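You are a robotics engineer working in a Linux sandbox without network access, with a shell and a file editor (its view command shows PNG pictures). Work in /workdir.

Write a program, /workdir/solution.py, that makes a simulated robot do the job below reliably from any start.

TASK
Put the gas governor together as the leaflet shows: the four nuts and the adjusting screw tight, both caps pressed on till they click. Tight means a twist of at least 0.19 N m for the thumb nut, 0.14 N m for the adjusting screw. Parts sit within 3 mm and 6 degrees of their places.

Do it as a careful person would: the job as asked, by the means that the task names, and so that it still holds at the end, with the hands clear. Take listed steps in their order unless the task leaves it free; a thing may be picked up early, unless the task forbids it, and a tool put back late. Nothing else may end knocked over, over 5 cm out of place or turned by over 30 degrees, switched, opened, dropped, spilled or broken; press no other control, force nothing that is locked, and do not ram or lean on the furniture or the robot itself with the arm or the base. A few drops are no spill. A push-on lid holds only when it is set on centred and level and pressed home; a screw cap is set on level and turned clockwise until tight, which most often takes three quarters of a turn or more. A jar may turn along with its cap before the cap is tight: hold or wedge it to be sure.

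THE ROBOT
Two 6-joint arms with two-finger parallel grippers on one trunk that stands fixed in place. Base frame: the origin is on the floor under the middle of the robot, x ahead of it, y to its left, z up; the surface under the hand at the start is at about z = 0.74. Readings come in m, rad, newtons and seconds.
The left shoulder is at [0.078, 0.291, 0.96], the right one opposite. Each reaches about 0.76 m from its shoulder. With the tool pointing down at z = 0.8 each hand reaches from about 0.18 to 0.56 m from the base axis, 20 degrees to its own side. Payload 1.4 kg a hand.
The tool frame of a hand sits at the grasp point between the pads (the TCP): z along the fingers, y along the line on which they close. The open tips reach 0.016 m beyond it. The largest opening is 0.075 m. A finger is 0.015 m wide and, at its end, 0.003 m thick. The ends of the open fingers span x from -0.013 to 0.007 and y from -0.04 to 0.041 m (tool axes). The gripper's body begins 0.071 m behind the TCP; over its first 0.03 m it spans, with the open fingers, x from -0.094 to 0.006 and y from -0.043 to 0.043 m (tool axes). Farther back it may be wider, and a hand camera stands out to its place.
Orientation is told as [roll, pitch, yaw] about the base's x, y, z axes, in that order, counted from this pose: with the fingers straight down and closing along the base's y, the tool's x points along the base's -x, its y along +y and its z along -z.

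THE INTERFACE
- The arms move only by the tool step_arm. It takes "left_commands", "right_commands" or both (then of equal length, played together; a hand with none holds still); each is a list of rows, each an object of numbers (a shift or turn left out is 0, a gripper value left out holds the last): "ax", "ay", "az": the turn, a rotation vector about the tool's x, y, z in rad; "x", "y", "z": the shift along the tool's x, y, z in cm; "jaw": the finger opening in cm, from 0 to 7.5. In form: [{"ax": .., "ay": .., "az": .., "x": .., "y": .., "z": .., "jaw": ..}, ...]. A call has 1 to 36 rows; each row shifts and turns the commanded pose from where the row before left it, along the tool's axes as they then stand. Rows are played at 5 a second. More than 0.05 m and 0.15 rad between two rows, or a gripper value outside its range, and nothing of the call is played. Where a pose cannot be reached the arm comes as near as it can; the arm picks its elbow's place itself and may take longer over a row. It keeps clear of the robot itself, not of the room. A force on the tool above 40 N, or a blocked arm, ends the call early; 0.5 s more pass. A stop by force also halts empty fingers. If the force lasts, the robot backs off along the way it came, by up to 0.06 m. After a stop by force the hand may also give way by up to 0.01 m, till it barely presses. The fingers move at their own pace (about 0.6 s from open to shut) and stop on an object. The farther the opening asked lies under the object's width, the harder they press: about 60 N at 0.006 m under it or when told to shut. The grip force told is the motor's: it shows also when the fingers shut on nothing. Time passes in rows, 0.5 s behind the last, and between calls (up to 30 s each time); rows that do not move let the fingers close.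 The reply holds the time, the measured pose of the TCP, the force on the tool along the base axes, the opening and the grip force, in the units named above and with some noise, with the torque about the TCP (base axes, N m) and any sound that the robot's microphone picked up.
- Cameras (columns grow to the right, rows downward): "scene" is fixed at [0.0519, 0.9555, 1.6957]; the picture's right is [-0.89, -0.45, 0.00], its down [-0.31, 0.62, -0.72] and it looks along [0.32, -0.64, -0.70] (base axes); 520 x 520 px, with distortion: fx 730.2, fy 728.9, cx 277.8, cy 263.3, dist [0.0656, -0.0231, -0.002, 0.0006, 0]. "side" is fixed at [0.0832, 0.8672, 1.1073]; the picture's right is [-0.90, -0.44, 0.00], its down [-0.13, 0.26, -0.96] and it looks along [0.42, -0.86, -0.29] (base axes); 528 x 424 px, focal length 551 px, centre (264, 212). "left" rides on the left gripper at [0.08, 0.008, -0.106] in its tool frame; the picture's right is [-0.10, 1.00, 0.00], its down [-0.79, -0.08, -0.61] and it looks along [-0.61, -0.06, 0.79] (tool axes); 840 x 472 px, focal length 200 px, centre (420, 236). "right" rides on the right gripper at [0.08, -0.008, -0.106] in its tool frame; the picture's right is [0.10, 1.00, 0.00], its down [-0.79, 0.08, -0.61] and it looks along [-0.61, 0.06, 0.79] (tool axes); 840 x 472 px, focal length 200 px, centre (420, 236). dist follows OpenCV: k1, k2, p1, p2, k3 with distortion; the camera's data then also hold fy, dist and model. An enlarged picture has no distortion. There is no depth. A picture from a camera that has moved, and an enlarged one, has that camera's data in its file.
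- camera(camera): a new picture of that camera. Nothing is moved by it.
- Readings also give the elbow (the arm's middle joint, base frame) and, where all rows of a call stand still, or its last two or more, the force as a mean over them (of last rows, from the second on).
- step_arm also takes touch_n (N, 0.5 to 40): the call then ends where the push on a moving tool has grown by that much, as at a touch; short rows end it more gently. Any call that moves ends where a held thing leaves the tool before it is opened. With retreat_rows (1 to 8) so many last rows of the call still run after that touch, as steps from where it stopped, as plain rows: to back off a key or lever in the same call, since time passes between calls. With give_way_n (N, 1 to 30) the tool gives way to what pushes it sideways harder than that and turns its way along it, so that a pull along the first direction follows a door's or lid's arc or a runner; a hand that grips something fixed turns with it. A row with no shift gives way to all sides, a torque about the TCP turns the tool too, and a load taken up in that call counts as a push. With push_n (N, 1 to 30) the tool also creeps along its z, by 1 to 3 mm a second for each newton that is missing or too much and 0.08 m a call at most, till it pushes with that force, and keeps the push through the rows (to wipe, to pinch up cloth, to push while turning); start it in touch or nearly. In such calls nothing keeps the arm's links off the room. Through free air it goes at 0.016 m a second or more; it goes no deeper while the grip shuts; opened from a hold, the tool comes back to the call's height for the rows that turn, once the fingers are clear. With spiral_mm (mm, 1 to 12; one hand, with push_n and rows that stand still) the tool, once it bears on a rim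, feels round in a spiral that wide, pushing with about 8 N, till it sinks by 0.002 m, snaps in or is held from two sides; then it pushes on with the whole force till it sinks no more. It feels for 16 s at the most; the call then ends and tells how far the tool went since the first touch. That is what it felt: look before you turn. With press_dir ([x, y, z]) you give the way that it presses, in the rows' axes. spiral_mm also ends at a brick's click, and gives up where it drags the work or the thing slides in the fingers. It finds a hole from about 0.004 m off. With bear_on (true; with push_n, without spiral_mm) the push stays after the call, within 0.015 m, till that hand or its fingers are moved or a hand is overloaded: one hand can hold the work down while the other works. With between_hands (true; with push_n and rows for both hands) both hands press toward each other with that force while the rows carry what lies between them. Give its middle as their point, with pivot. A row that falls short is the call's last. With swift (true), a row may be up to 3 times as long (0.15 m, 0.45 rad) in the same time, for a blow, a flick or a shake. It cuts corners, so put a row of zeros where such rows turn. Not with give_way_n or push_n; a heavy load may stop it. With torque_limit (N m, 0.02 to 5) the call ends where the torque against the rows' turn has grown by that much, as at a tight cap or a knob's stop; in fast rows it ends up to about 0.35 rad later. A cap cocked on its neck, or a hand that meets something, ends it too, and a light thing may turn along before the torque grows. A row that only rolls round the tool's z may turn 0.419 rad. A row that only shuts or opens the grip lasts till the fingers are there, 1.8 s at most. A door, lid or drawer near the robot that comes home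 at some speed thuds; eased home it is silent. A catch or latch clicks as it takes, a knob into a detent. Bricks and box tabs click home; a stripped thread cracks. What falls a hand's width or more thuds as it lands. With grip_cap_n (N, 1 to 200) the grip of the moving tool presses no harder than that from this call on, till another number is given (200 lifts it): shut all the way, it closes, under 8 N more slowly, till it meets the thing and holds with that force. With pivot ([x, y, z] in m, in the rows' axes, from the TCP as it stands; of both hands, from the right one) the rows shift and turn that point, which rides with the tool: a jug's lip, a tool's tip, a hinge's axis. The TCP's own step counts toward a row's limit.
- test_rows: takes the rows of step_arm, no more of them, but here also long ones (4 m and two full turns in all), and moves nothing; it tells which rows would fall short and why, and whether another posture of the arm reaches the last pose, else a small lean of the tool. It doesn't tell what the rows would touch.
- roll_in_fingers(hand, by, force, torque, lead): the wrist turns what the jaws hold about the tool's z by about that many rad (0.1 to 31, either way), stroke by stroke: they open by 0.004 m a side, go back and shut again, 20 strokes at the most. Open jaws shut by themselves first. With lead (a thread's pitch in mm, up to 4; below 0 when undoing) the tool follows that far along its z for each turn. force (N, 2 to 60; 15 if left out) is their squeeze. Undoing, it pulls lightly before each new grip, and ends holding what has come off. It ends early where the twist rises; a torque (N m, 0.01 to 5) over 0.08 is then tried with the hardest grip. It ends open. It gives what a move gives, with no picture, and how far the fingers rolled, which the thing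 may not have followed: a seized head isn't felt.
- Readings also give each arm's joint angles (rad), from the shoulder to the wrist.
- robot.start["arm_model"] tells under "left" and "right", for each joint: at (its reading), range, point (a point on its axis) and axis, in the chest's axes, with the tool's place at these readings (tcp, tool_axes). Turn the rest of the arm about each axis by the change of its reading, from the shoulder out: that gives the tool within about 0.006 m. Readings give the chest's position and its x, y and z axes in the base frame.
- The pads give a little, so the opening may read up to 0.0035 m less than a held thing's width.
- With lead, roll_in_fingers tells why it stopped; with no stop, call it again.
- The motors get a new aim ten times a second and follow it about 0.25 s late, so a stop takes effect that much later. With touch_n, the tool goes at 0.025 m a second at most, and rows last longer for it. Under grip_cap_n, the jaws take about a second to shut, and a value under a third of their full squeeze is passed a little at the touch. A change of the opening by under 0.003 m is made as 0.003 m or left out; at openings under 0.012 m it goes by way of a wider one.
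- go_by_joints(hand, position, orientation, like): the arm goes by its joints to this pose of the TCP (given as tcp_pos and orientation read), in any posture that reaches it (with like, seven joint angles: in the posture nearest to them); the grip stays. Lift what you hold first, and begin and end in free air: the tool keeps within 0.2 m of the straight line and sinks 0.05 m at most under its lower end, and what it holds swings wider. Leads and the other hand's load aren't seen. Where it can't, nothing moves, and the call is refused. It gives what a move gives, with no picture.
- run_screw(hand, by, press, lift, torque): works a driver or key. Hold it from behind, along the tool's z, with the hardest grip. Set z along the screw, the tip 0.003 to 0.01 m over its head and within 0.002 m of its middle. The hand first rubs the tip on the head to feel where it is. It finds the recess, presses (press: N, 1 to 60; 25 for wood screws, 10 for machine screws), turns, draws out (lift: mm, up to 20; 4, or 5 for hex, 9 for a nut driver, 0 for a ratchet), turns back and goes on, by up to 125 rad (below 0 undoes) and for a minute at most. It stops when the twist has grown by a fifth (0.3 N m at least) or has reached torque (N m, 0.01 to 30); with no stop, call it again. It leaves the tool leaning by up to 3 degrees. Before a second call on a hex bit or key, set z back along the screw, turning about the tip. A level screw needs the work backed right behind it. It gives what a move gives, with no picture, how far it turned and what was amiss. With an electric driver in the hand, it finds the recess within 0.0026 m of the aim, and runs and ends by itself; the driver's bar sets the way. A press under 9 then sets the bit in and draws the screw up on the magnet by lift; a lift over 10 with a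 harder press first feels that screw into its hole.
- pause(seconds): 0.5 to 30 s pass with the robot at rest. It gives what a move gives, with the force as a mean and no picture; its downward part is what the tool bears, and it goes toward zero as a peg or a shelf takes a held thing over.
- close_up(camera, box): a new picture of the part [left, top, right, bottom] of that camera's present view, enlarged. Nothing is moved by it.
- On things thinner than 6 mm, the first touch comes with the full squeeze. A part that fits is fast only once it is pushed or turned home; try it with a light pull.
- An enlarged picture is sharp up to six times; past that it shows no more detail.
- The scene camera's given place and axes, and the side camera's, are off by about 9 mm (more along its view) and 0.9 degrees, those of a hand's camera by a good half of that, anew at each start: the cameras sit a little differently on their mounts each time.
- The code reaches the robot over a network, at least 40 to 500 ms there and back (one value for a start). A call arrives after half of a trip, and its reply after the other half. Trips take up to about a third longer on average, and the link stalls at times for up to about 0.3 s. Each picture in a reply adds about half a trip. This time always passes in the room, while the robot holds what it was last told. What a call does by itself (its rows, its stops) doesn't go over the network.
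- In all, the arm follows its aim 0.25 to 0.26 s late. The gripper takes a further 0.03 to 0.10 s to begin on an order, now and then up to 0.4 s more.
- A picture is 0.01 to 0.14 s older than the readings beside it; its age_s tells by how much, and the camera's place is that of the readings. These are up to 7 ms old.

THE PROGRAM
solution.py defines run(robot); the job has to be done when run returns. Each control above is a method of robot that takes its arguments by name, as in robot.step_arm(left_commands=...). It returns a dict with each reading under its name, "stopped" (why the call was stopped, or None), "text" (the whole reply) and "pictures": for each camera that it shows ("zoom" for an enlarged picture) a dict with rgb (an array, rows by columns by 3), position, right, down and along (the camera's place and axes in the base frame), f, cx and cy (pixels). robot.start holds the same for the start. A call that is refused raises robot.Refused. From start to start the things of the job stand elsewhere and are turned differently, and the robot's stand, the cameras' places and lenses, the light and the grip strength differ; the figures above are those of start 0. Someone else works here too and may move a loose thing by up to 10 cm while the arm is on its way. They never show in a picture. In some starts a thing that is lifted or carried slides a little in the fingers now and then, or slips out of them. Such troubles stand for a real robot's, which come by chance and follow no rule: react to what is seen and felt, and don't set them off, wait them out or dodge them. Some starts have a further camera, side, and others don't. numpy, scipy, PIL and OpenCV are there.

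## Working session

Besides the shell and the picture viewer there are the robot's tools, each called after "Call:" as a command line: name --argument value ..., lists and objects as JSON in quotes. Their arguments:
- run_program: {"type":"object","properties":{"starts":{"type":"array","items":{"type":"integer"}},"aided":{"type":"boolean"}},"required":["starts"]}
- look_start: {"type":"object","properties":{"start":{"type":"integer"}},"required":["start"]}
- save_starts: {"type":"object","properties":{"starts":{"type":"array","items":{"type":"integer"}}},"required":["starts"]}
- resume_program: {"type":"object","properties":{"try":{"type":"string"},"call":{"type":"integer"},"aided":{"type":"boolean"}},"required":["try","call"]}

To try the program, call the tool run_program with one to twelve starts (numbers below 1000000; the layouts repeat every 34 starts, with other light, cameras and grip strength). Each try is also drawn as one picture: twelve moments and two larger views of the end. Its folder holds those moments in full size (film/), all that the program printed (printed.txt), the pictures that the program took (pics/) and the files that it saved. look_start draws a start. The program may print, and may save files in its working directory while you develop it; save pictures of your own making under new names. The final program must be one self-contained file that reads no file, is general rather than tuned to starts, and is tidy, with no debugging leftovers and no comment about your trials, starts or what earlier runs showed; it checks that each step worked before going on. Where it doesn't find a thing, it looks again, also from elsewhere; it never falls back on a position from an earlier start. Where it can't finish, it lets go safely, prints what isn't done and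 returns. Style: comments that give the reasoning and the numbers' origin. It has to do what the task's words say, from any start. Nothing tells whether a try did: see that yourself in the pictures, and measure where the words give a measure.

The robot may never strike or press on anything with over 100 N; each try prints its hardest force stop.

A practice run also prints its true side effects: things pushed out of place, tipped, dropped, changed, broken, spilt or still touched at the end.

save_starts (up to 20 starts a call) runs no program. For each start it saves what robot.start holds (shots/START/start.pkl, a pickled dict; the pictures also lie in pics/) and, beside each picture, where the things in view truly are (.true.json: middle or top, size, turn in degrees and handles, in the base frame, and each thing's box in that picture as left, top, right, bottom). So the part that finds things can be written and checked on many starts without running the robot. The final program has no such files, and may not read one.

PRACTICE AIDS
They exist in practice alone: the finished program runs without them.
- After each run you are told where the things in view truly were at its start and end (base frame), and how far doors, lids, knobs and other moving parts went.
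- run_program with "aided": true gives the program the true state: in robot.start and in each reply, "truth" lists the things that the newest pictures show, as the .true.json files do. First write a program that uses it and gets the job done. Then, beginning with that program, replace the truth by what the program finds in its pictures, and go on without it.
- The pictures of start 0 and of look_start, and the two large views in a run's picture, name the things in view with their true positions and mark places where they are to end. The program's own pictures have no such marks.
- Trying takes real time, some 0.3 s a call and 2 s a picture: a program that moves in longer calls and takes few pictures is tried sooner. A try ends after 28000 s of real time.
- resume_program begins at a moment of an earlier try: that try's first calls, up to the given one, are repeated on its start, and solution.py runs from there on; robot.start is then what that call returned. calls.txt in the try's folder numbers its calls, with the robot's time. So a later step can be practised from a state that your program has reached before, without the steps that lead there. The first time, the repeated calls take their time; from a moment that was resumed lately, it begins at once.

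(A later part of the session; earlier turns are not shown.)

```bash
cd /workdir; cat -n src/60_handling.py | sed -n 1,460p | cut -c3-
```

```text
   1	
   2	
   3	# ---------------------------------------------------------------- picking up and setting down
   4	
   5	class Lost(Trouble):
   6	    """A thing is not where it was thought to be. Its pose is dropped, so that it is looked for."""
   7	
   8	    def __init__(self, thing, how='is not where it was'):
   9	        super().__init__(f'the {thing.name} {how}')
  10	        thing.pose = None
  11	
  12	
  13	# For each part: its width where it is gripped, the height of the fingertips over its foot, and the
  14	# squeeze (N). The tips stay just above any shoulder, and high enough to clear the governor.
  15	HOLDS = {
  16	    'body': (35.2, 22.0, 200), 'filter ring': (36.0, 19.0, 30), 'valve spindle': (8.0, 35.5, 40),
  17	    'diaphragm': (26.8, 5.0, 3), 'spring': (24.0, 22.0, 25), 'spring button': (26.0, 5.5, 25),
  18	    'cover': (36.0, 36.0, 200), 'thumb nut': (24.0, 4.0, 30), 'adjusting screw': (24.0, 13.5, 30),
  19	    'dust cap': (43.0, 11.0, 25), 'test point cap': (15.0, 7.0, 25),
  20	}
  21	# Where along its axis a toppled part is gripped, and its width there.
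  22	WAISTS = {'filter ring': (17, 36.0), 'valve spindle': (21, 12.4), 'spring': (19, 24.0), 'spring button': (10, 26.0),
  23	          'thumb nut': (9.5, 24.0), 'adjusting screw': (10, 28.5), 'dust cap': (14, 43.0), 'test point cap': (10, 15.0)}
  24	RUBBER = 'diaphragm'  # the whole of it narrows in a grip, by about 1 mm for each newton
  25	TILTS = np.radians([0, 12, 22, 30, 37, 43, 48])  # beyond the last one the camera meets the bench
  26	# Leaning back, the hand's slide meets it at 35 degrees. From the one limit to the other, the hand turns a
  27	# toppled part so far that it falls the rest of the way.
  28	RIGHTING = np.radians([46, -31])
  29	
  30	
  31	class Grasp:
  32	    """A way to hold a thing; `grip` is the thing's pose in the tool frame. The body is wider than the jaws
  33	    open, so it is taken by the wall between its bore and a side, or the end of a port."""
  34	
  35	    def __init__(self, arm, thing, heading, tilt, side=0):
  36	        self.arm, self.thing, self.tilt = arm, thing, tilt
  37	        self.width, tip, self.squeeze = HOLDS[thing.name]
  38	        self.rise = thing.shape.height - tip + 14
  39	        # The part's axis crosses the pads 5 mm behind their tips, whose lower corner is at `tip`.
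  40	        pads = 5 * math.cos(tilt) + 6 * abs(math.sin(tilt))
  41	        spot = thing.pose @ [0, 0, tip + pads]
  42	        self.posture = Pose()  # how it is to be set down
  43	        if thing.toppled:
  44	            waist, self.width = WAISTS[thing.name]
  45	            spot = thing.pose @ [0, 0, waist]
  46	            spot[2] = max(spot[2], TABLE + 2.5 + pads)
  47	            self.rise = thing.posts[:, 3].max() - spot[2] + pads + 14
  48	        if side:
  49	            # The inner finger's edges meet the bore's rim 14.8 mm from its axis, if their middle is abreast of it.
  50	            self.width += 23.9 * math.sin(heading - thing.pose.yaw) ** 2
  51	            spot += about_z(heading) @ [13.4 * tilt - 6, side * (14.8 + self.width / 2), 0]
  52	        axes = pointing_down(heading, tilt)
  53	        self.grip = Pose(spot - axes @ [0, 0, Gripper.TIP - 5], axes).inv() @ thing.pose
  54	        if thing.toppled:
  55	            self.lay(tilt)
  56	        self.opening = self.width + 12
  57	        self.room = self.score = None
  58	
  59	    def lay(self, tilt):
  60	        """Plans to set the thing down as it lies in the fingers when the hand has this tilt."""
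  61	        held = Pose(R=pointing_down(0, tilt) @ self.grip.R)
  62	        leaning = self.thing.shape.leaning(held.lean)
  63	        self.posture = Pose(leaning.t, about_z(-held.azimuth) @ held.R)
  64	
  65	    def fouls(self):
  66	        """Whether the fingers would shut on a wider part of a toppled thing, such as the spindle's disc."""
  67	        edges = self.grip @ self.thing.shape.blocks()[0]
  68	        return self.thing.toppled and Gripper(self.width + 7).contains(edges, 2.0).any()
  69	
  70	    def pose(self, place=None):
  71	        """The tool's pose with the thing at a place, or else where it stands."""
  72	        return (place or self.thing.pose) @ self.grip.inv()
  73	
  74	
  75	class Handler:
  76	    def __init__(self, robot):
  77	        self.link = Link(robot)
  78	        self.arms = [Arm(self.link, 'left'), Arm(self.link, 'right')]
  79	        self.bench = Bench()
  80	        self.reserved = []
  81	        self.active = None  # the arm that is out over the bench
  82	
  83	    # moving about
  84	
  85	    def move(self, arm, pose, **options):
  86	        if arm.held is self.bench.body:
  87	            options.setdefault('stride', 12)  # it is near the arm's payload
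  88	        for _ in range(3):
  89	            stopped = arm.line(pose, **options)['stopped']
  90	            if not stopped:
  91	                return
  92	            self.feel(arm)
  93	            if 'left the tool' not in stopped:  # a light grip may lose touch for a moment and yet hold
  94	                break
  95	        raise Trouble(f'the {arm.name} arm was stopped on its way')
  96	
  97	    def feel(self, arm):
  98	        """Checks by the jaws' opening that a held thing is still between them."""
  99	        self.link.rest()
 100	        grasp = arm.grasp
 101	        if grasp and grasp.width - arm.opening > max(3.5, 0.35 * grasp.width):
 102	            arm.grasp = None
 103	            self.bench.things.append(grasp.thing)
 104	            raise Lost(grasp.thing, 'is not in the fingers')
 105	
 106	    def above(self, arm, pose, extra=0.0):
 107	        """The pose lifted until the fingers and their load clear all parts on the bench."""
 108	        lowest = (pose @ [0, 0, Gripper.TIP])[2] - 5
 109	        if arm.grasp:
 110	            load = pose @ arm.grasp.grip
 111	            lowest = min(lowest, load.t[2] - arm.held.shape.radius * math.sin(load.lean))
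 112	            lowest -= 20 * arm.held.toppled  # room for the hand to swing
 113	        return arm.drawn_in(pose.raised(max(0.0, self.bench.ceiling() + extra - lowest)))
 114	
 115	    def leeway(self, arm, pose, points):
 116	        """The least room that points in the tool frame have to the furniture and to the robot. That keeps
 117	        clear of itself by its readings, so these count too."""
 118	        return min(self.bench.room(pose @ points), off_robot(pose @ points) - 3, off_robot(arm.as_read(pose) @ points))
 119	
 120	    def across(self, arm, goal):
 121	        """The ends of the way to above a goal: so high that it is nowhere tight, or no more so than they are."""
 122	        points = Gripper(arm.opening if arm.grasp else 75).hull()
 123	        if arm.grasp:
 124	            points = np.vstack([points, arm.grasp.grip @ arm.held.shape.blocks()[0]])
 125	        for extra in range(0, 200, 20):
 126	            start, end = self.above(arm, arm.pose, extra), self.above(arm, goal, extra)
 127	            rooms = [self.leeway(arm, pose, points) for pose in [start] + arm.between(start, end, 15)]
 128	            if min(rooms) >= min(rooms[0], rooms[-1], 12) - 3:
 129	                break
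 130	        if extra: say('  over', extra, start.t, end.t, np.array([rooms[0], min(rooms), rooms[-1]]))  #DBG
 131	        return [start, end]
 132	
 133	    def travel(self, arm, goal, opening=None):
 134	        """Goes up, across and down, after getting the other arm out of the way. Empty jaws open meanwhile."""
 135	        if self.active not in (None, arm):
 136	            self.park(self.active)
 137	        self.active, opening = arm, None if arm.grasp else opening
 138	        for leg, pose in enumerate(self.across(arm, goal) + [goal]):
 139	            step = arm.pose.inv() @ pose
 140	            if np.linalg.norm(step.t) > 4 or np.linalg.norm(rotvec(step.R)) > 0.03:
 141	                self.move(arm, pose, opening=opening if leg else None)
 142	        if opening is not None and abs(arm.opening - opening) > 2:
 143	            arm.jaws(opening)
 144	
 145	    def park(self, arm):
 146	        self.active = None
 147	        self.travel(arm, self.above(arm, Pose([250, 430 * arm.side, 950], pointing_down(0.6 * arm.side))))
 148	        self.active = None
 149	
 150	    def room(self, arm, pose, opening, rise, things, bend=BEND):
 151	        """The least room that the hand has at a pose and on its way there from above; negative if
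 152	        a joint comes within 2 degrees of its limit, or the elbow is bent by less than `bend`."""
 153	        hover = pose.raised(rise)
 154	        if min(arm.margin(pose), arm.margin(hover)) < 0.035 or min(arm.bend(pose), arm.bend(hover)) < bend:
 155	            return -100.0
 156	        hull = Gripper(opening).hull()
 157	        points, top = pose @ hull, self.above(arm, hover)
 158	        path = np.vstack([points, hover.moved((top.t - hover.t) / 2) @ hull, hover @ hull])
 159	        rear = points[hull[:, 2] < -40]
 160	        # The camera has to see over half of what lies round the fingertips, and all of it is best. With the
 161	        # hand tilted by 20 degrees or more, it is so low that not only the beam gets in the way.
 162	        eye = hover @ arm.mount.t
 163	        sight = 40 - 80 * behind_beam(eye, pose.t + circle(12)).mean()
 164	        if pose.lean < 2.8:
 165	            sight = min(sight, 3 + clearance(np.linspace(pose @ [0, 0, Gripper.TIP - 5], eye, 24), things))
 166	        return min(clearance(path, things), rear[:, 2].min() - TABLE, self.leeway(arm, pose, hull), sight)
 167	
 168	    def grasps(self, thing, arms, tilts, things, bend=BEND, tight=False):
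 169	        """All ways to take a thing that leave the hand 3 mm of room, the best first. In a `tight` spot 2 mm
 170	        have to do, the jaws open less, more headings are tried, and the hand may also lean back."""
 171	        found, turns = [], np.arange(-105, 106, 15)
 172	        if tight:
 173	            tilts, turns = np.r_[tilts, -TILTS[1:4]], np.arange(-126, 127, 6)
 174	        for arm in arms:
 175	            bearing = arm.bearing(thing.pose.t)
 176	            ways = [(bearing + turn, 0) for turn in np.radians(turns)]
 177	            if thing.name == 'body':
 178	                ways = [(thing.pose.yaw + k * math.pi / 2, side) for k in range(4) for side in (1, -1)]
 179	            elif math.sin(thing.pose.lean) > 0.7:
 180	                ways = [(thing.pose.azimuth, 0), (thing.pose.azimuth + math.pi, 0)]
 181	            for heading, side in ways:
 182	                for tilt in tilts if arm.distance(thing.pose.t) < 740 else ():
 183	                    grasp = Grasp(arm, thing, heading, tilt, side)
 184	                    grasp.opening -= 5 * tight
 185	                    pose = grasp.pose()
 186	                    grasp.room = self.room(arm, pose, grasp.opening, grasp.rise, things, bend)
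 187	                    if grasp.room > 3 - tight and not grasp.fouls():
 188	                        grasp.score = (min(grasp.room, 14) + 40 * min(arm.margin(pose), 0.12) - 12 * abs(tilt)
 189	                                       + 25 * min(arm.bend(pose), 0.8) - 1.5 * abs(wrap(heading - bearing)))
 190	                        # Held square on, the narrowed diaphragm still spans the studs, and the cover hides less.
 191	                        if thing.name in (RUBBER, 'cover'):
 192	                            grasp.score -= 12 * abs(wrap(heading - thing.pose.yaw, math.pi / 2))
 193	                        found.append(grasp)
 194	        return sorted(found, key=lambda grasp: -grasp.score)
 195	
 196	    def onward_grasps(self, thing, arms, things, bend=BEND):
 197	        """The grasps that get on with the job: from straight above, or for a toppled thing those that right it."""
 198	        if not thing.toppled:
 199	            return self.grasps(thing, arms, TILTS[:1], things, bend)
 200	        grasps = self.grasps(thing, arms, RIGHTING, things, bend)
 201	        for grasp in grasps:
 202	            grasp.lay(RIGHTING.sum() - grasp.tilt)
 203	        return [grasp for grasp in grasps if grasp.posture.lean < thing.pose.lean - 1]
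 204	
 205	    # seeing; a right fit finds half of an outline or more, a wrong one under a third
 206	
 207	    def match(self, view, thing, lean, spot, reach):
 208	        """The best fit of a thing that rests near a spot with this lean, at any turn."""
 209	        shape, others = thing.shape, [(other.shape, other.pose) for other in self.bench.others(thing)]
 210	        pose, ranges = standing(spot) @ shape.leaning(lean), (0.96, 0.98, 1, 1.02, 1.04)
 211	        sigmas = shape.doubts(pose, 7, 0.008)
 212	        if not lean:
 213	            yaws = shape.yaws(min(shape.symmetry, math.pi) / 2, 0.08)
 214	            return locate(view, shape, pose, reach, sigmas, others, yaws, ranges, level=True)
 215	        # A gleaming stem passes for a rim seen edge on, so each eighth of the turn gets its own fit.
 216	        sectors = [yaws for yaws in np.array_split(shape.yaws(math.pi, 0.08, lean), 8) if len(yaws)]
 217	        fit = max((locate(view, shape, pose, reach + shape.height / 4, sigmas, others, yaws, ranges, level=True)
 218	                   for yaws in sectors), key=lambda fit: fit.support)
 219	        # Such a plain outline is also found on the leaflet and on other parts, but not with mat all round.
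 220	        fit.support *= allowance(pose) * (mat_round(view, shape, fit.pose) > 0.78)
 221	        return fit
 222	
 223	    def measure(self, arm, thing, reach, turn=0.05):
 224	        """Fits a standing thing near its pose. Its height is left free, as the arm is a few mm off in that too."""
 225	        shape = thing.shape
 226	        others = [(other.shape, other.pose) for other in self.bench.others(thing)]
 227	        view = arm.look(thing.pose @ [0, 0, shape.height / 2], shape.size + reach / 2)
 228	        if arm.grasp and arm.held.shape.symmetry:
 229	            view.blot(*view.blockers[-1])
 230	        fit = locate(view, shape, thing.pose, reach, shape.doubts(thing.pose, 5, 0.006), others,
 231	                     yaws=shape.yaws(turn, 0.05, thing.pose.lean), ranges=(0.975, 1, 1.025), level=True)
 232	        log('observe', thing.name, fit, np.r_[fit.pose.t - thing.pose.t, math.degrees(wrap(fit.pose.yaw - thing.pose.yaw))], view, [(shape, fit.pose, others)])  #DBG
 233	        return fit
 234	
 235	    def observe(self, arm, thing, reach=20.0):
 236	        """Measures a thing afresh, and returns how far it was off. A poor fit is followed by a wider search."""
 237	        fit = self.measure(arm, thing, reach)
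 238	        if fit.support <= 0.43:
 239	            fit = max(fit, self.measure(arm, thing, 32, 0.4), key=lambda fit: fit.support)
 240	        if fit.support * allowance(thing.pose) < 0.35:
 241	            raise Lost(thing)
 242	        return thing.adopt(fit.pose)
 243	
 244	    def glimpse(self, arm, thing):
 245	        """The same where only a strip of it shows past the held thing, which is too little for a wide search."""
 246	        fit = self.measure(arm, thing, 6)
 247	        return thing.adopt(fit.pose) if fit.support > 0.43 and fit.shown > 50 else 0.0
 248	
 249	    def glance(self, arm):
 250	        """Before the hand goes down: a thing nearby that has left its place may now be in the way."""
 251	        for thing in self.bench.vacated(Plan([arm.look()])):
 252	            if np.linalg.norm(thing.pose.t[:2] - arm.pose.t[:2]) < 200:
 253	                raise Lost(thing)
 254	
 255	    def inspect(self, arm):
 256	        """Measures how the held thing lies in the fingers, and returns whether it showed there. It may
 257	        have slid along the pads, or swung round the line on which they close."""
 258	        self.feel(arm)
 259	        grasp, shape = arm.grasp, arm.held.shape
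 260	        if arm.held.name == RUBBER:
 261	            shape = shape.squashed(unit(grasp.grip.R[1] * [1, 1, 0]), min(1.0, (arm.opening + 0.2) / grasp.width))
 262	        expected, pads = arm.pose @ grasp.grip, arm.pose @ Pose([0, 0, Gripper.TIP - 5])
 263	        view = arm.look(expected @ [0, 0, shape.height / 2], shape.size + 5)
 264	        view.blockers.pop()
 265	        sigmas = [1.5, 1.5, 1.0, 0.03, 0.03, shape.yaw_doubt]
 266	        fit = locate(view, shape, expected, 3, sigmas, yaws=shape.yaws(0.05))
 267	        fit = refine(view, shape, fit.pose, sigmas, prior=expected, reach=1.0)
 268	        if fit.support < 0.55:
 269	            others = [locate(view, shape, pads @ Pose(R=rotation([0, swing, 0])) @ pads.inv() @ expected, 10,
 270	                             [3, 3, 3, 0.08, 0.08, shape.yaw_doubt], yaws=shape.yaws(0.1),
 271	                             ranges=(0.95, 0.975, 1, 1.025, 1.05), keep=1) for swing in np.arange(-4, 5) * 0.09]
 272	            # The best of many tries always gains a little, so it has to gain more than that.
 273	            fit = max([fit] + others, key=lambda other: other.support + 0.1 * (other is fit))
 274	        seen = arm.pose.inv() @ fit.pose
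 275	        log('inspect', arm.held.name, fit, np.r_[seen.t - grasp.grip.t, np.degrees(rotvec(seen.R @ grasp.grip.R.T))], view, [(shape, fit.pose)])  #DBG
 276	        if fit.support > 0.35:
 277	            grasp.grip = seen
 278	        return fit.support > 0.35
 279	
 280	    # taking and leaving
 281	
 282	    def lower(self, arm, pose, force, stride=1.5):
 283	        """Sinks slowly toward a pose until something bears `force`. Returns how far above it the tool ends.
 284	        The joints' friction can pass for a touch, so one counts only if the next try gets no farther."""
 285	        for _ in range(6):
 286	            before = arm.pose.t[2]
 287	            stopped = arm.line(pose, stride=stride, touch_n=force)['stopped']
 288	            rd(arm, 'lower')  #DBG
 289	            if arm.pose.t[2] < pose.t[2] + 1 or arm.pose.t[2] > before - (0.8 if stopped else 0.1):
 290	                break
 291	        return arm.pose.t[2] - pose.t[2]
 292	
 293	    def pick(self, grasp):
 294	        arm, thing = grasp.arm, grasp.thing
 295	        self.travel(arm, self.above(arm, grasp.pose().raised(grasp.rise)), grasp.opening)
 296	        self.glance(arm)
 297	        self.move(arm, grasp.pose().raised(grasp.rise))
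 298	        if self.observe(arm, thing) > 12:
 299	            raise Trouble(f'the {thing.name} has moved')
 300	        arm.settle(grasp.pose().raised(grasp.rise - 8), 0.8)
 301	        if self.observe(arm, thing, 6) > 5:
 302	            raise Trouble(f'the {thing.name} has moved')
 303	        thing.steady = False
 304	        if self.lower(arm, grasp.pose(), 8, stride=4) < 3:
 305	            arm.settle(grasp.pose(), 0.8, stride=4, touch_n=10)
 306	            arm.jaws(0, grip_cap_n=grasp.squeeze)
 307	            rd(arm, 'shut')  #DBG
 308	            if arm.opening > grasp.width + 4:
 309	                arm.jaws(min(arm.opening + 8, 75))
 310	        if arm.opening > grasp.width + 4:
 311	            self.move(arm, arm.pose.raised(grasp.rise), stride=8)
 312	            raise Lost(thing, 'or something near it stopped the fingers')
 313	        arm.grasp, grasp.grip = grasp, arm.pose.inv() @ thing.pose
 314	        self.bench.things.remove(thing)
 315	        self.move(arm, arm.pose.raised(12), stride=4)
 316	        self.inspect(arm)
 317	
 318	    def release(self, arm, gap=4.0):
 319	        """Opens a little and draws the fingers straight up, clear of the thing."""
 320	        grasp, arm.grasp = arm.grasp, None
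 321	        arm.jaws(max(grasp.width + 2 * gap, 15))
 322	        self.move(arm, arm.drawn_in(arm.pose.raised(grasp.rise)), stride=8)
 323	
 324	    def set_down(self, arm, place):
 325	        grasp, thing, toppled = arm.grasp, arm.held, arm.held.toppled
 326	        self.travel(arm, self.above(arm, grasp.pose(place)))
 327	        self.glance(arm)
 328	        self.inspect(arm)
 329	        self.move(arm, grasp.pose(place).raised(14))
 330	        arm.settle(grasp.pose(place).raised(8), 1.5)
 331	        self.lower(arm, grasp.pose(place).raised(-12), 9 if thing is self.bench.body else 4)
 332	        thing.pose = thing.settled(arm.pose @ grasp.grip)
 333	        self.bench.things.append(thing)
 334	        self.release(arm)
 335	        self.observe(arm, thing)
 336	        # Which end of a lying part is which shows poorly, so it may now be standing on its head.
 337	        if toppled and not thing.toppled and thing.leans[-1] > 3:
 338	            view = arm.look(thing.pose @ [0, 0, thing.shape.height / 2], thing.shape.size + 20)
 339	            fit = max((self.match(view, thing, lean, thing.pose.t, 8) for lean in (0, math.pi)),
 340	                      key=lambda fit: fit.merit)
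 341	            log('righted', thing.name, fit, math.degrees(fit.pose.lean), view, [(thing.shape, fit.pose)])  #DBG
 342	            if fit.pose.lean > 1:
 343	                thing.pose = thing.settled(fit.pose)
 344	
 345	    @contextmanager
 346	    def keeping_free(self, stand_in):
 347	        """Meanwhile nothing is set down where this thing would stand."""
 348	        self.reserved.append(stand_in)
 349	        try:
 350	            yield
 351	        finally:
 352	            self.reserved.pop()
 353	
 354	    def free_place(self, grasp, takers, strict, ignored=()):
 355	        """Where a thing, held in this way, can be set down: best, or if `strict` only, where one of
 356	        `takers` gets it from above, some 350 mm from its base. None if there is no place."""
 357	        arm, thing = grasp.arm, grasp.thing
 358	        heading = heading_of(grasp.pose(grasp.posture))
 359	        least = 3 if thing.toppled else 7  # room for the hand, which has to come near the bench to right a thing
 360	        things = self.bench.others(thing, *ignored) + self.reserved
 361	        posts = np.vstack([other.posts for other in things] + [np.zeros(4)])
 362	        spots = np.mgrid[245:640:15, -560:560:15].reshape(2, -1).T.astype(float)
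 363	        free = (np.linalg.norm(spots[:, None] - posts[:, :2], axis=2) - posts[:, 2]).min(1)
 364	        free = np.minimum(free, self.bench.on_mat[Plan.cells(spots)]) - thing.shape.radius
 365	        reach = np.min([abs(np.linalg.norm(spots - taker.base, axis=1) - 355) for taker in takers], 0)
 366	        stretch = np.linalg.norm(spots - arm.base, axis=1) - 450
 367	        cost = (4 * np.maximum(45 - free, 0) + 3 * np.maximum(reach - 70, 0) + 3 * np.maximum(stretch, 0)
 368	                + 0.2 * np.linalg.norm(spots - thing.pose.t[:2], axis=1))
 369	        good = (free > 16) & (stretch < 170) & (reach < (125 if strict else 250))
 370	        for spot in spots[good][np.argsort(cost[good])][:250]:
 371	            for turn in (0, 0.4, -0.4, 0.8, -0.8, 1.3, -1.3):
 372	                place = standing(spot, arm.bearing(spot) + turn - heading) @ grasp.posture
 373	                if self.room(arm, grasp.pose(place), grasp.width + 8, grasp.rise, things) > least:
 374	                    # The place is only known to some mm, so the taker needs room to spare.
 375	                    there = Thing(thing.name, thing.settled(place))
 376	                    if not strict or any(way.room > least + 1 for way in
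 377	                                         self.onward_grasps(there, takers, things, BEND + 0.15)):
 378	                        return place
 379	                    if not there.toppled:  # an upright one is as good or bad at any turn
 380	                        break
 381	        return None
 382	
 383	    def shift(self, thing, takers, strict):
 384	        """Brings a thing to a free place, with the hand tilted if need be. Returns whether there was a way."""
 385	        return self.carry(self.grasps(thing, self.arms, TILTS, self.bench.others(thing), 0.0), takers, strict)
 386	
 387	    def places(self, grasps, takers, strict, ignored=()):
 388	        """Yields the best of these grasps for each arm and tilt, with a free place, if there is one."""
 389	        best = {(grasp.arm, grasp.tilt): grasp for grasp in reversed(grasps)}
 390	        for grasp in sorted(best.values(), key=lambda grasp: -grasp.score):
 391	            place = self.free_place(grasp, takers, strict, ignored)
 392	            if place:
 393	                yield grasp, place
 394	
 395	    def carry(self, grasps, takers, strict):
 396	        """Moves a thing by one of these grasps, unless it would end much as it is. Returns whether it did."""
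 397	        for grasp, place in self.places(grasps, takers, strict):
 398	            change = grasp.thing.pose.inv() @ place
 399	            if strict or np.linalg.norm(change.t) > 30 or change.lean > 0.5:
 400	                say('shift', grasp.thing.name, grasp.thing.pose.t[:2], place.t[:2], round(math.degrees(grasp.thing.pose.lean)), round(math.degrees(place.lean)), grasp.arm.name, round(math.degrees(grasp.tilt)))  #DBG
 401	                self.pick(grasp)
 402	                self.set_down(grasp.arm, place)
 403	                return True
 404	        return False
 405	
 406	    def loose_near(self, thing, place):
 407	        """The other loose parts within a hand's length of a place, the nearest first."""
 408	        gaps = {other: np.linalg.norm(other.pose.t - place.t) - other.shape.radius
 409	                for other in self.bench.others(thing, self.bench.body)}
 410	        return [other for other in sorted(gaps, key=gaps.get) if gaps[other] < 160]
 411	
 412	    def free(self, thing, tight=False):
 413	        """Moves a neighbour that keeps the hands from a thing. Returns whether there was one."""
 414	        with self.keeping_free(Thing('cover', thing.pose)):
 415	            return any(self.grasps(thing, self.arms, TILTS, self.bench.others(thing, other), 0.0, tight)
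 416	                       and self.shift(other, self.arms, False) for other in self.loose_near(thing, thing.pose))
 417	
 418	    def make_room(self, thing, grasps, takers):
 419	        """Moves a part away from where a thing could be handed over. Returns whether there was one."""
 420	        for _, place in self.places(grasps, takers, True, self.bench.others(self.bench.body)):
 421	            with self.keeping_free(Thing('body', place)):
 422	                return any(self.shift(other, self.arms, False) for other in self.loose_near(thing, place))
 423	        return False
 424	
 425	    def bring(self, thing, takers):
 426	        """Makes one move toward having a thing where `takers` get it. Returns whether there was any."""
 427	        for tight in (False, True):
 428	            grasps = self.grasps(thing, self.arms, TILTS, self.bench.others(thing), 0.0, tight)
 429	            if (self.carry(grasps, takers, True) or self.carry(grasps, takers, False)
 430	                    or self.make_room(thing, grasps, takers) or self.free(thing, tight)):
 431	                return True
 432	        return False
 433	
 434	    def fetch(self, thing, takers):
 435	        """Returns the one of `takers` that then holds the thing from straight above. A part that is
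 436	        stuck on the governor is first stood on the bench, where it comes to lie level."""
 437	        for _ in range(7):
 438	            arms = self.arms if thing.toppled else takers
 439	            grasps = self.onward_grasps(thing, arms, self.bench.others(thing))
 440	            if thing.toppled:
 441	                if self.carry(grasps, arms, True) or self.carry(grasps, arms, False):
 442	                    continue
 443	            elif grasps and thing.pose.t[2] < TABLE + 20:
 444	                self.pick(grasps[0])
 445	                return grasps[0].arm
 446	            if not self.bring(thing, arms):
 447	                break
 448	        raise Trouble(f'the {thing.name} could not be brought within reach')
 449	
 450	    def empty_hands(self):
 451	        for arm in self.arms:
 452	            if arm.grasp:
 453	                self.set_down(arm, self.free_place(arm.grasp, [arm], False) or arm.held.pose)
```

```bash
cd /workdir; cat src/70_survey.py
```

```text
# ---------------------------------------------------------------- finding the things

# Survey poses: the TCP's distance from the arm's base, its height, the tool's tilt, and bearings
# (outward is positive). The near ring sees the bench's front edge, the far one stays above the leaflet.
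SCAN = [(280, 965, 0.0, (1.0, 0.45, -0.15, -0.8)), (445, 1030, 0.35, (-0.75, -0.2, 0.35))]
# Calibration views of the body: the camera's distance from the arm's base, bearing, height and twist.
# They differ in every joint, so that the joints' errors can be told apart.
SIGHTS = [(210, 0, 1040, 0), (290, 0.35, 1000, 0.8), (290, -0.3, 990, -0.8), (230, -0.7, 1000, 0.8),
          (300, -0.7, 1010, -0.8), (280, -0.4, 980, 0), (330, 0.1, 1020, 0.3)]
FREE = [40, 40, 40, 0.1, 0.1, 0.1]  # sigmas of a fit that leaves the whole pose open
QUARTERS = [Pose(R=about_z(k * math.pi / 2)) for k in range(4)]


def quarter_scores(view, shape, pose):
    """The body's block looks alike after each quarter turn. The ports' edges tell two of the four
    from the others, and the colour of the brass nipple (or its red cap) tells those two apart."""
    nipple = [[NIPPLE[0] + 2 * math.cos(a), 2 * math.sin(a), z] for a in range(6) for z in (47, 50, 53)]
    tones = view.tones
    warmth = tones[..., 1] - mat_tone(tones)[1]
    scores = []
    for turned in (pose @ quarter for quarter in QUARTERS):
        pixels = view.project(turned @ nipple)
        u, v = pixels[view.within(pixels)].astype(int).T
        shown = len(u) and view.unhidden(turned @ [[*NIPPLE, NIPPLE_TOP + 8]], [(shape, turned)] + view.blockers)[0]
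        scores.append(refine(view, shape, turned, FREE).support + 0.2 * (warmth[v, u].mean() if shown else 0.1))
    return np.array(scores)


class Surveyor(Handler):
    def scan(self, swerve=0.0):
        """Takes each arm through the survey poses, and yields its views."""
        for arm in sorted(self.arms, key=lambda arm: arm is not self.active):
            for distance, height, tilt, bearings in SCAN:
                for bearing in arm.side * (np.array(bearings) + swerve):
                    place = arm.base + distance * np.array([math.cos(bearing), math.sin(bearing)])
                    self.travel(arm, Pose([*place, height], pointing_down(bearing, tilt)), 75)
                    yield arm.look()

    def overviews(self):
        """The fixed camera sees the whole bench unless an arm is in its way; then the hands look round."""
        for swerve in (0, 0.25):
            for arm in self.arms:
                self.park(arm)
            picture = self.link.robot.camera(camera='scene')['pictures']['scene']
            yield View(picture, camera_of(picture))
            yield from self.scan(swerve)

    def spot_body(self, view):
        """Tries the body's outline all over the bench, in tiles small enough to keep its perspective."""
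        half = 0.1 * (view.camera.t[2] - TABLE) + 15
        spots = np.mgrid[190 + half:740:2 * half, half - 600:600:2 * half].reshape(2, -1).T
        fits = [locate(view, self.bench.body.shape, standing(spot), half + 5, [30, 30, 5, 0.01, 0.01, 0.1],
                       yaws=np.radians(np.arange(0, 180, 7.5)), keep=1, level=True)
                for spot in spots if view.within(view.project(standing(spot).t), -30)
                and np.linalg.norm(spot - view.camera.t[:2]) < 1.8 * (view.camera.t[2] - TABLE)]
        return max([fit for fit in fits if fit.shown > 200], key=lambda fit: fit.support, default=Fit(None, 0, 0))

    def calibrate_arm(self, arm, fixed):
        """Looks at the body from all round, and fits the arm's error to that. The first arm also settles
        where the body stands; for the second one that is `fixed`. Returns scores for its quarter turns."""
        body, sightings, scores = self.bench.body, {}, np.zeros(4)
        arm.error = 0 * arm.error
        for sight in SIGHTS * 2:  # one that fails is tried again when the others have narrowed the search
            distance, bearing, height, twist = sight
            place = arm.base + distance * np.array([math.cos(bearing), arm.side * math.sin(bearing)])
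            middle = body.pose @ [0, 0, 30]
            pose = arm.drawn_in(arm.aimed(np.array([*place, height]), middle, twist))
            if sight in sightings or arm.margin(pose) < 0:
                continue
            self.travel(arm, pose, 75)
            doubt = (1.2, 0.8, 0.4)[min(len(sightings), 2)]
            view = arm.look(middle, 75 + 55 * doubt)
            fit = Fit(None, 0.0, 0)
            for roll in (0, 0.07, -0.07):  # the picture may also be turned about the line of sight
                start = Pose(middle, rotation(roll * unit(middle - view.camera.t))) @ body.pose.moved(-middle)
                near = locate(view, body.shape, start, 70 * doubt, FREE, yaws=body.shape.yaws(0.2 * doubt),
                              ranges=1 + np.arange(-5, 6) * 0.03 * doubt, keep=3)
                fit = max(fit, refine(view, body.shape, near.pose, FREE, reach=3), key=lambda fit: fit.support)
                if fit.support > 0.62:
                    break
            log('calibrate', arm.name, fit, fit.pose.t - body.pose.t)  #DBG
            if fit.support > 0.5:
                before = arm.error
                sighting = arm.read, view.camera.inv() @ fit.pose
                pose, misfit = arm.calibrate([*sightings.values(), sighting], body.pose, fixed)
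                if misfit.max() > 6:  # in units of the joints' play
                    arm.error = before
                    say('misfit', misfit)  #DBG
                    continue
                body.pose, sightings[sight] = pose, sighting
                scores += quarter_scores(view, body.shape, fit.pose)
        if len(sightings) < 5:
            raise Lost(body)
        return scores

    def calibrate(self):
        """The readings are some degrees off; the body, being large and angular, shows by how much."""
        body = self.bench.body
        for arm in self.arms:
            self.park(arm)
            arm.calibrate_mount()
        for view in self.overviews():
            fit = self.spot_body(view)
            log('spot', 'body', fit, fit.pose and fit.pose.t)  #DBG
            # Other things on the bench match up to a third of the body's outline.
            for _ in range(2 if fit.support > 0.38 else 0):
                body.pose = standing(fit.pose.t, fit.pose.yaw)
                near, far = sorted(self.arms, key=lambda arm: arm.distance(body.pose.t))
                try:
                    scores = self.calibrate_arm(near, False) + self.calibrate_arm(far, True)
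                except Lost:
                    picture = self.link.robot.camera(camera='scene')['pictures']['scene']
                    fit = self.spot_body(View(picture, camera_of(picture)))
                    continue
                say('quarters', scores)  #DBG
                body.pose = body.pose @ QUARTERS[scores.argmax()]
                return
        raise Trouble('the body was not found')

    def face(self, spot, radius):
        """An arm whose camera has a near, steep and free view of a spot, if there is room for that."""
        arm, rim = self.active, spot + circle(0.6 * radius)
        if arm:
            camera = arm.camera(arm.read, arm.error)
            around = spot + [[x, y, z] for x in (-radius, radius) for y in (-radius, radius) for z in (0, radius)]
            seen = camera.inv() @ around
            # In the picture's upper half, as the fingers fill the lower one.
            shown = np.all(abs(seen[:, :2]) < seen[:, 2:] * [1.3, 1.1]) and np.all(seen[:, 1] < -0.13 * seen[:, 2])
            near = np.linalg.norm(spot[:2] - camera.t[:2]) < 190 and camera.t[2] < TABLE + 280
            if shown and near and not behind_beam(camera.t, rim, 5).any():
                return arm
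        arm, hull = min(self.arms, key=lambda arm: arm.distance(spot)), Gripper(75).hull()
        for rise, turn, back in itertools.product((168, 205, 250, 300), (0, 0.8, -0.8, 1.5, -1.5), (95, 30)):
            place = spot + about_z(arm.bearing(spot) + turn) @ [-back, 0, self.bench.ceiling() - TABLE + rise]
            pose = arm.drawn_in(arm.aimed(place, spot))
            pose = arm.drawn_in(arm.aimed(pose @ arm.mount.t, spot))
            # The chart rounds off the furniture's corners by 23 mm.
            if (arm.margin(pose) > 0 and self.leeway(arm, pose, hull) > 30
                    and not behind_beam(pose @ arm.mount.t, rim, 5).any()):
                if rise > 168 or turn or back < 95: say('  face', spot[:2], rise, turn, back)  #DBG
                self.travel(arm, pose, 75)
                return arm
        say('  no view of', spot[:2])  #DBG
        return None

    def examine(self, spot, things, radius):
        """Tells which of these things, if any, stands at a spot. If it was missing, its pose is noted."""
        arm = self.face(spot, radius)
        if not arm:
            return
        view = arm.look(spot + 0.4 * radius * UP, 1.4 * radius + 15)
        # One thing of each kind: a missing one, or else the nearest, which may be all that there is here.
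        things = sorted(things, key=lambda thing: -np.linalg.norm(thing.pose.t - spot) if thing.pose else 0)
        found = [(thing, self.match(view, thing, lean, spot, 0.4 * radius + 10))
                 for thing in {thing.name: thing for thing in things}.values()
                 for lean in ([0.0] if thing.steady else thing.leans)]
        thing, fit = max(found, key=lambda item: item[1].merit)
        log('examine', thing.name, fit, np.r_[fit.pose.t, math.degrees(fit.pose.lean), sorted([item[1].support for item in found])[-2:]], view, [(thing.shape, fit.pose)])  #DBG
        if fit.support > 0.45 and fit.shown > 35 and not thing.pose:
            turn = quarter_scores(view, thing.shape, fit.pose).argmax() if thing is self.bench.body else 0
            thing.pose = thing.settled(fit.pose) @ QUARTERS[turn]

    def survey(self, swerve=0.0):
        """Maps the bench, forgets things that have left their places, and looks for all that are missing."""
        plan = Plan(list(self.scan(swerve)))
        for thing in self.bench.vacated(plan):
            thing.pose = None
        self.bench.chart(plan, 55)  # for now only what is wider than any part counts as furniture
        for large, disc, least, radius in ((True, 90, 4000, 75), (False, 30, 50, 25)):
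            things = [thing for thing in self.bench.things if (thing.shape.radius > 40) == large]
            spots = [spot for spot in plan.islands(self.bench.others(), disc, least)
                     if min(arm.distance(spot) for arm in self.arms) < 730]
            # Across the bench from the hand that is out. Last come spots that may be bits of furniture, or
            # belong to the next workplace, which begins at y = 570.
            for spot in sorted(spots, key=lambda spot: (abs(spot[1]) > 570, self.bench.room(spot[None]) < 25,
                                                        -spot[1] * self.active.side)):
                if not all(thing.pose for thing in things):
                    self.examine(spot, things, radius)
        for thing in self.bench.missing():
            thing.steady = False
        self.bench.chart(plan, 6)
```

```bash
cd /workdir; cat src/80_assembly.py | sed -n 1,260p
```

```text
# ---------------------------------------------------------------- putting it together

class Step:
    """A part and its place in the governor. Heights are those of its foot, in the body's frame: `entry`
    where it could first touch, `rest` where it is let go, `seat` where it ends."""

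    def __init__(self, name, entry, rest, seat, at=(0, 0), turns=0, tips=None, twist=0.0):
        self.name, self.shape, self.width = name, SHAPES[name], HOLDS[name][0]
        self.entry, self.rest, self.seat, self.at = entry, rest, seat, at
        self.thread, self.twist = 2 * math.pi * turns, twist  # the turn till it seats, and the twist to end with
        self.tips = tips or rest + HOLDS[name][1]  # how low the fingertips get
        self.headings = 32 if name == RUBBER else 10 if turns else 2  # the hand's choice, 3 degrees apart
        self.placed = False
        self.turned = 0.0

    @property
    def height(self):
        """Where the placed part should be by now."""
        return np.interp(self.turned, [0, self.thread], [self.rest, self.seat]) if self.thread else self.seat


def leaflet():
    """The steps in the leaflet's order; the nuts go crosswise, so that the diaphragm is clamped evenly.
    The twists are the task's plus 0.11 N m, twice the friction in the wrist's reading."""
    return [Step('filter ring', 38, 23, 12),  # the fingers do not fit into the bore; it drops the last bit
            Step('valve spindle', 45, 12, 12), Step('diaphragm', 70, 70, 46), Step('spring', 65.5, 60, 60),
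            Step('spring button', 98, 93, 93), Step('cover', 108, 48, 48),
            *[Step('thumb nut', 70, 60, 54, STUDS[k], turns=6, tips=59.5, twist=0.30) for k in (0, 2, 1, 3)],
            Step('adjusting screw', 118.5, 113, 108, turns=3, tips=125.5, twist=0.25),
            Step('test point cap', 54, 46, 43, NIPPLE), Step('dust cap', 133, 114, 111)]


# The tightest fits leave 0.6 mm of play, and the pictures may be off by as much or twice that. These are
# the sideways aims of three rounds, each after a fresh look.
PECKS = [[(0, 0)] + [radius * about_z(start + k * 2 * math.pi / n)[:2, 0] for k in range(n)]
         for radius, start, n in ((0.8, 0, 5), (1.5, 0, 8), (1.1, 0.5, 7))]


def sides(swing):
    """The middle of a run of headings, and one to either side."""
    return [swing[k * len(swing) // 4] for k in (2, 1, 3)]


class Assembler(Surveyor):
    def __init__(self, robot):
        super().__init__(robot)
        self.steps = leaflet()  # those still to do
        self.built = self.bench.body.shape  # the governor as the finished steps left it

    # where to work

    def hand_at(self, step, heading, tips, site=None):
        return Pose((site or self.bench.body.pose) @ [*step.at, tips + Gripper.TIP], pointing_down(heading))

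    def hover(self, arm, step, heading):
        return arm.drawn_in(self.hand_at(step, heading, step.rest + step.shape.height + 14))

    def swing(self, arm, step, site=None):
        """The longest run of headings, clockwise, at which this hand has room for a step."""
        site = site or self.bench.body.pose
        # Off the middle, the hand's back has to miss the cover's tube.
        things = [Thing('cover', site.raised(48))] if any(step.at) else []
        longest = run = []
        for heading in arm.bearing(site.t) + np.radians(np.arange(126, -127, -3)):
            pose = self.hand_at(step, heading, step.tips, site)
            room = self.room(arm, pose, step.width + 8, step.entry - step.rest + 10, things)
            run = run + [heading] if room > 3.5 else []
            longest = max(longest, run, key=len)
        return longest

    def workers(self, step):
        """The arms that can do a step, each with its swing. A cramped one is left out if the other is not."""
        swings = {arm: self.swing(arm, step) for arm in self.arms}
        most = max(map(len, swings.values()))
        if most <= step.headings / 2:
            raise Trouble(f'no hand has room to fit the {step.name}')
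        least = max(min(step.headings, most - 1), 0.4 * most if any(step.at) else 0)
        return {arm: swing for arm, swing in swings.items() if len(swing) > least}

    def suits(self, site, spare):
        """Whether all steps can be done there, with `spare` more headings than they should have."""
        return all(any(len(self.swing(arm, step, site)) > step.headings + spare for arm in self.arms)
                   for step in reversed(self.steps))

    def sites(self):
        """Likely poses for the governor, each with the things that stand in the way. Those that take
        the fewest things moved or passed from arm to arm come first."""
        body, bench = self.bench.body, self.bench
        parts = bench.others(body)
        places = np.array([part.pose.t[:2] for part in parts]).reshape(-1, 2)
        radii = np.array([part.shape.radius for part in parts])
        found = []
        for spot in np.mgrid[300:460:12, -500:501:12].reshape(2, -1).T.astype(float):
            near = [arm for arm in self.arms if arm.distance(spot) < 435]
            if bench.on_mat[Plan.cells(spot)] < 85 or bench.unblocked[Plan.cells(spot)] < 165:
                continue
            far = np.all([np.linalg.norm(places - arm.base, axis=1) > 470 for arm in near], 0)
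            # An arm cannot turn a nut that points straight at it. So a side faces the arm that works
            # alone, or the middle between the two; the nipple faces neither.
            facings = [arm.bearing(spot) for arm in near if 300 < arm.distance(spot) < 395] + [0.0] * (len(near) > 1)
            for yaw in [facing + k * math.pi / 2 for facing in facings for k in (0, 1, -1)]:
                posts = Thing('body', standing(spot, yaw)).posts
                if (standing(spot, yaw) @ np.insert(STUDS, 2, 0, 1))[:, 0].min() < BEAM[1, 0] + 107:
                    continue
                gaps = (np.linalg.norm(places[:, None] - posts[:, :2], axis=2) - posts[:, 2]).min(1) - radii
                cost = ((far | (gaps < 24)).sum() + np.clip(45 - gaps, 0, 21).sum() / 60
                        + np.linalg.norm(spot - body.pose.t[:2]) / 300)
                found.append((cost, standing(spot, yaw), [part for part, gap in zip(parts, gaps) if gap < 24]))
        return [site[1:] for site in sorted(found, key=lambda site: site[0])]

    def arrange(self):
        """Takes one step toward a better site: moves a part out of its way, or else the body onto it.
        Returns whether there was any such step."""
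        body = self.bench.body
        grasps = self.grasps(body, self.arms, TILTS, self.bench.others(body), 0.0)[:40]
        fast = set()  # parts for which no other place was found
        for site, in_the_way in self.sites():
            things = self.bench.others(body, *in_the_way)
            grasp = next((grasp for grasp in grasps if fast.isdisjoint(in_the_way)
                          and self.room(grasp.arm, grasp.pose(site), grasp.width + 8, grasp.rise, things) > 7), None)
            if grasp and self.suits(site, 4):
                say('site', site.t, round(math.degrees(site.yaw)), grasp.arm.name, round(math.degrees(grasp.tilt)), round(grasp.width), [t.name for t in in_the_way])  #DBG
                if not in_the_way:
                    self.pick(grasp)
                    self.set_down(grasp.arm, site)
                    return True
                with self.keeping_free(Thing('body', site)):
                    if self.shift(in_the_way[0], [min(self.arms, key=lambda arm: arm.distance(site.t))], False):
                        return True
                fast.add(in_the_way[0])
        return self.shift(body, self.arms, True) or self.free(body)

    # setting parts in

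    def note(self, step, placed):
        step.placed = placed
        self.bench.body.shape = self.built.plus(step.shape, (*step.at, step.height)) if placed else self.built

    def set_in(self, arm, step, heading):
        """Lowers the held part to where it rests in the governor, and lets go."""
        body, grasp = self.bench.body, arm.grasp

        def tool(height):
            yaw = heading - heading_of(grasp.grip.inv())
            if step.shape.symmetry:
                yaw += wrap(body.pose.yaw - yaw, step.shape.symmetry)
            return grasp.pose(Pose(body.pose @ [*step.at, height], about_z(yaw)))

        # A square part hides most of the governor, which is then first measured from 110 mm to the side.
        aside = np.zeros(3)
        if step.shape.symmetry:
            aside = max((110 * side * tool(0).R[:, 1] for side in (1, -1)),
                        key=lambda shift: min(arm.margin(tool(step.entry + 8).moved(shift)), 0.1) + shift[0] / 5000)
        for misses in PECKS:
            self.travel(arm, self.above(arm, tool(step.entry + 8).moved(aside)))
            self.inspect(arm)
            for _ in range(4):  # each fit is held back a little by the last height
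                if self.observe(arm, body) < (1 if step.shape.symmetry else 5):
                    break
            self.travel(arm, tool(step.entry + 10))
            self.inspect(arm)
            for _ in range(3):
                arm.settle(tool(step.entry + 7), 0.7)
                if (self.glimpse(arm, body) if step.shape.symmetry else self.observe(arm, body, 6)) < 0.7:
                    break
            if step.name == RUBBER:
                return self.lay_on_studs(arm, step, tool(step.rest))
            if self.peck(arm, step, tool(step.rest), misses):
                self.note(step, True)
                return self.release(arm, 3)
            self.move(arm, tool(step.entry + 10), stride=4)
        raise Trouble(f'the {step.name} does not go in')

    def sink(self, arm, pose):
        """Goes straight down toward a pose in calls of 2 mm, each of which makes up for the joints' sideways
        lag so far. Three that get nowhere mean a touch of about 5 N. Returns how high above it the tool ends."""
        heights = [arm.pose.t[2] - pose.t[2]]
        while heights[-1] > 0.7 and (len(heights) < 5 or heights[-4] - heights[-1] > 1.5):
            arm.line(pose.raised(heights[-1] - 2), touch_n=5)
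            heights.append(arm.pose.t[2] - pose.t[2])
            say('  sink', arm.pose.t - pose.t, arm.reading('wrist_force'), (arm.link.reply['stopped'] or '')[:0] + '!' * bool(arm.link.reply['stopped']))  #DBG
        return heights[-1]

    def peck(self, arm, step, goal, misses):
        """Tries to sink the held part to its rest, aiming off by each of `misses` in turn and lifting it
        in between. Heights are known to 3 mm; a part that is caught stays higher by the depth of its fit."""
        for miss in misses:
            aim = goal.moved([*miss, 0])
            arm.settle(aim.raised(arm.pose.t[2] - goal.t[2] + (4 if any(miss) else 0)))
            high = self.sink(arm, aim.raised(-2)) - 2
            say('ends', step.name, arm.pose.t - goal.t, np.array(miss))  #DBG
            self.feel(arm)
            if high < min(0.6 * (step.entry - step.rest), 6):
                return True
        return False

    def lay_on_studs(self, arm, step, pose):
        """Even the lightest grip narrows the diaphragm too much for the studs. So it is laid on their tips,
        4 mm off, and then slid on."""
        heading = heading_of(pose)
        start = pose.moved(4 * about_z(heading)[:, 0])
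        arm.settle(start.raised(4))
        self.feel(arm)
        self.sink(arm, start.raised(-1))
        part, arm.grasp = arm.held, None
        part.pose = self.bench.body.pose.raised(STUD_TOP)
        self.bench.things.append(part)
        # Let go all at once, it would still be narrow enough to tip.
        arm.play([arm.opening + 3.2] + [arm.read] * 4 + [step.width + 12])
        check(self, step)  #DBG
        for _ in range(4):
            self.move(arm, self.hand_at(step, heading_of(arm.pose), step.rest + 30), stride=8)
            arm.settle(self.hover(arm, step, heading), 1.5)
            self.observe(arm, self.bench.body, 6)
            fit = self.sight_square(arm, step, [Pose([0, 0, STUD_TOP])], 0.01)
            if fit.support < 0.45:
                break
            self.slide_on(arm, step, heading, fit.pose.t - self.bench.body.pose.t)
        self.bench.things.remove(part)
        self.note(step, True)

    def slide_on(self, arm, step, heading, offset):
        """The flat pads push the diaphragm's hub only the way they close. They first centre it sideways, and
        after a quarter turn take it past the middle, where its four holes meet the studs together."""
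        ahead, left, _ = about_z(heading).T
        along = offset @ ahead
        cage = self.hand_at(step, heading, step.rest + 8)
        # The rubber and the arm give by 1 mm before it slides.
        arm.settle(cage.moved(along * ahead - np.clip(offset @ left / 2, -1, 1) * left), stride=6)
        arm.play([step.width + 0.5, arm.read, step.width + 12], grip_cap_n=10)
        check(self, step)  #DBG
        cage = self.hand_at(step, heading - math.pi / 2, step.rest + 8)
        arm.settle(cage.moved(along * ahead), 0.8)
        arm.jaws(step.width + 3)
        arm.settle(cage.moved(-math.copysign(6, along) * ahead), 1.2, stride=1.2)
        arm.jaws(step.width + 12)
        check(self, step)  #DBG

    def press(self, arm, step, heading, force):
        """Pushes on the middle of a part's top with the shut fingertips. Returns how high over its seat
        that leaves it. The arm gives by up to 1 mm for each newton, so it is sent that much deeper."""
        top, deeper = step.shape.height, 2 + force
        arm.jaws(0, grip_cap_n=10)
        arm.settle(self.hand_at(step, heading, step.rest + top + 6), 0.7)
        high = self.lower(arm, self.hand_at(step, heading, step.seat + top - deeper), force) - deeper
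        say('pressed', step.name, force, round(high, 1))  #DBG
        self.move(arm, self.hover(arm, step, heading), stride=12)
        arm.jaws(step.width + 8)
        return high

    # checking

    def sight(self, arm, step):
        """The best fit of a placed part, at any height from its seat to where it enters."""
        body, shape = self.bench.body, step.shape
        self.observe(arm, body, 10)
        view = arm.look(body.pose @ [*step.at, step.seat + shape.height / 2], shape.size + 12)
        others = [(self.built, body.pose)]
```

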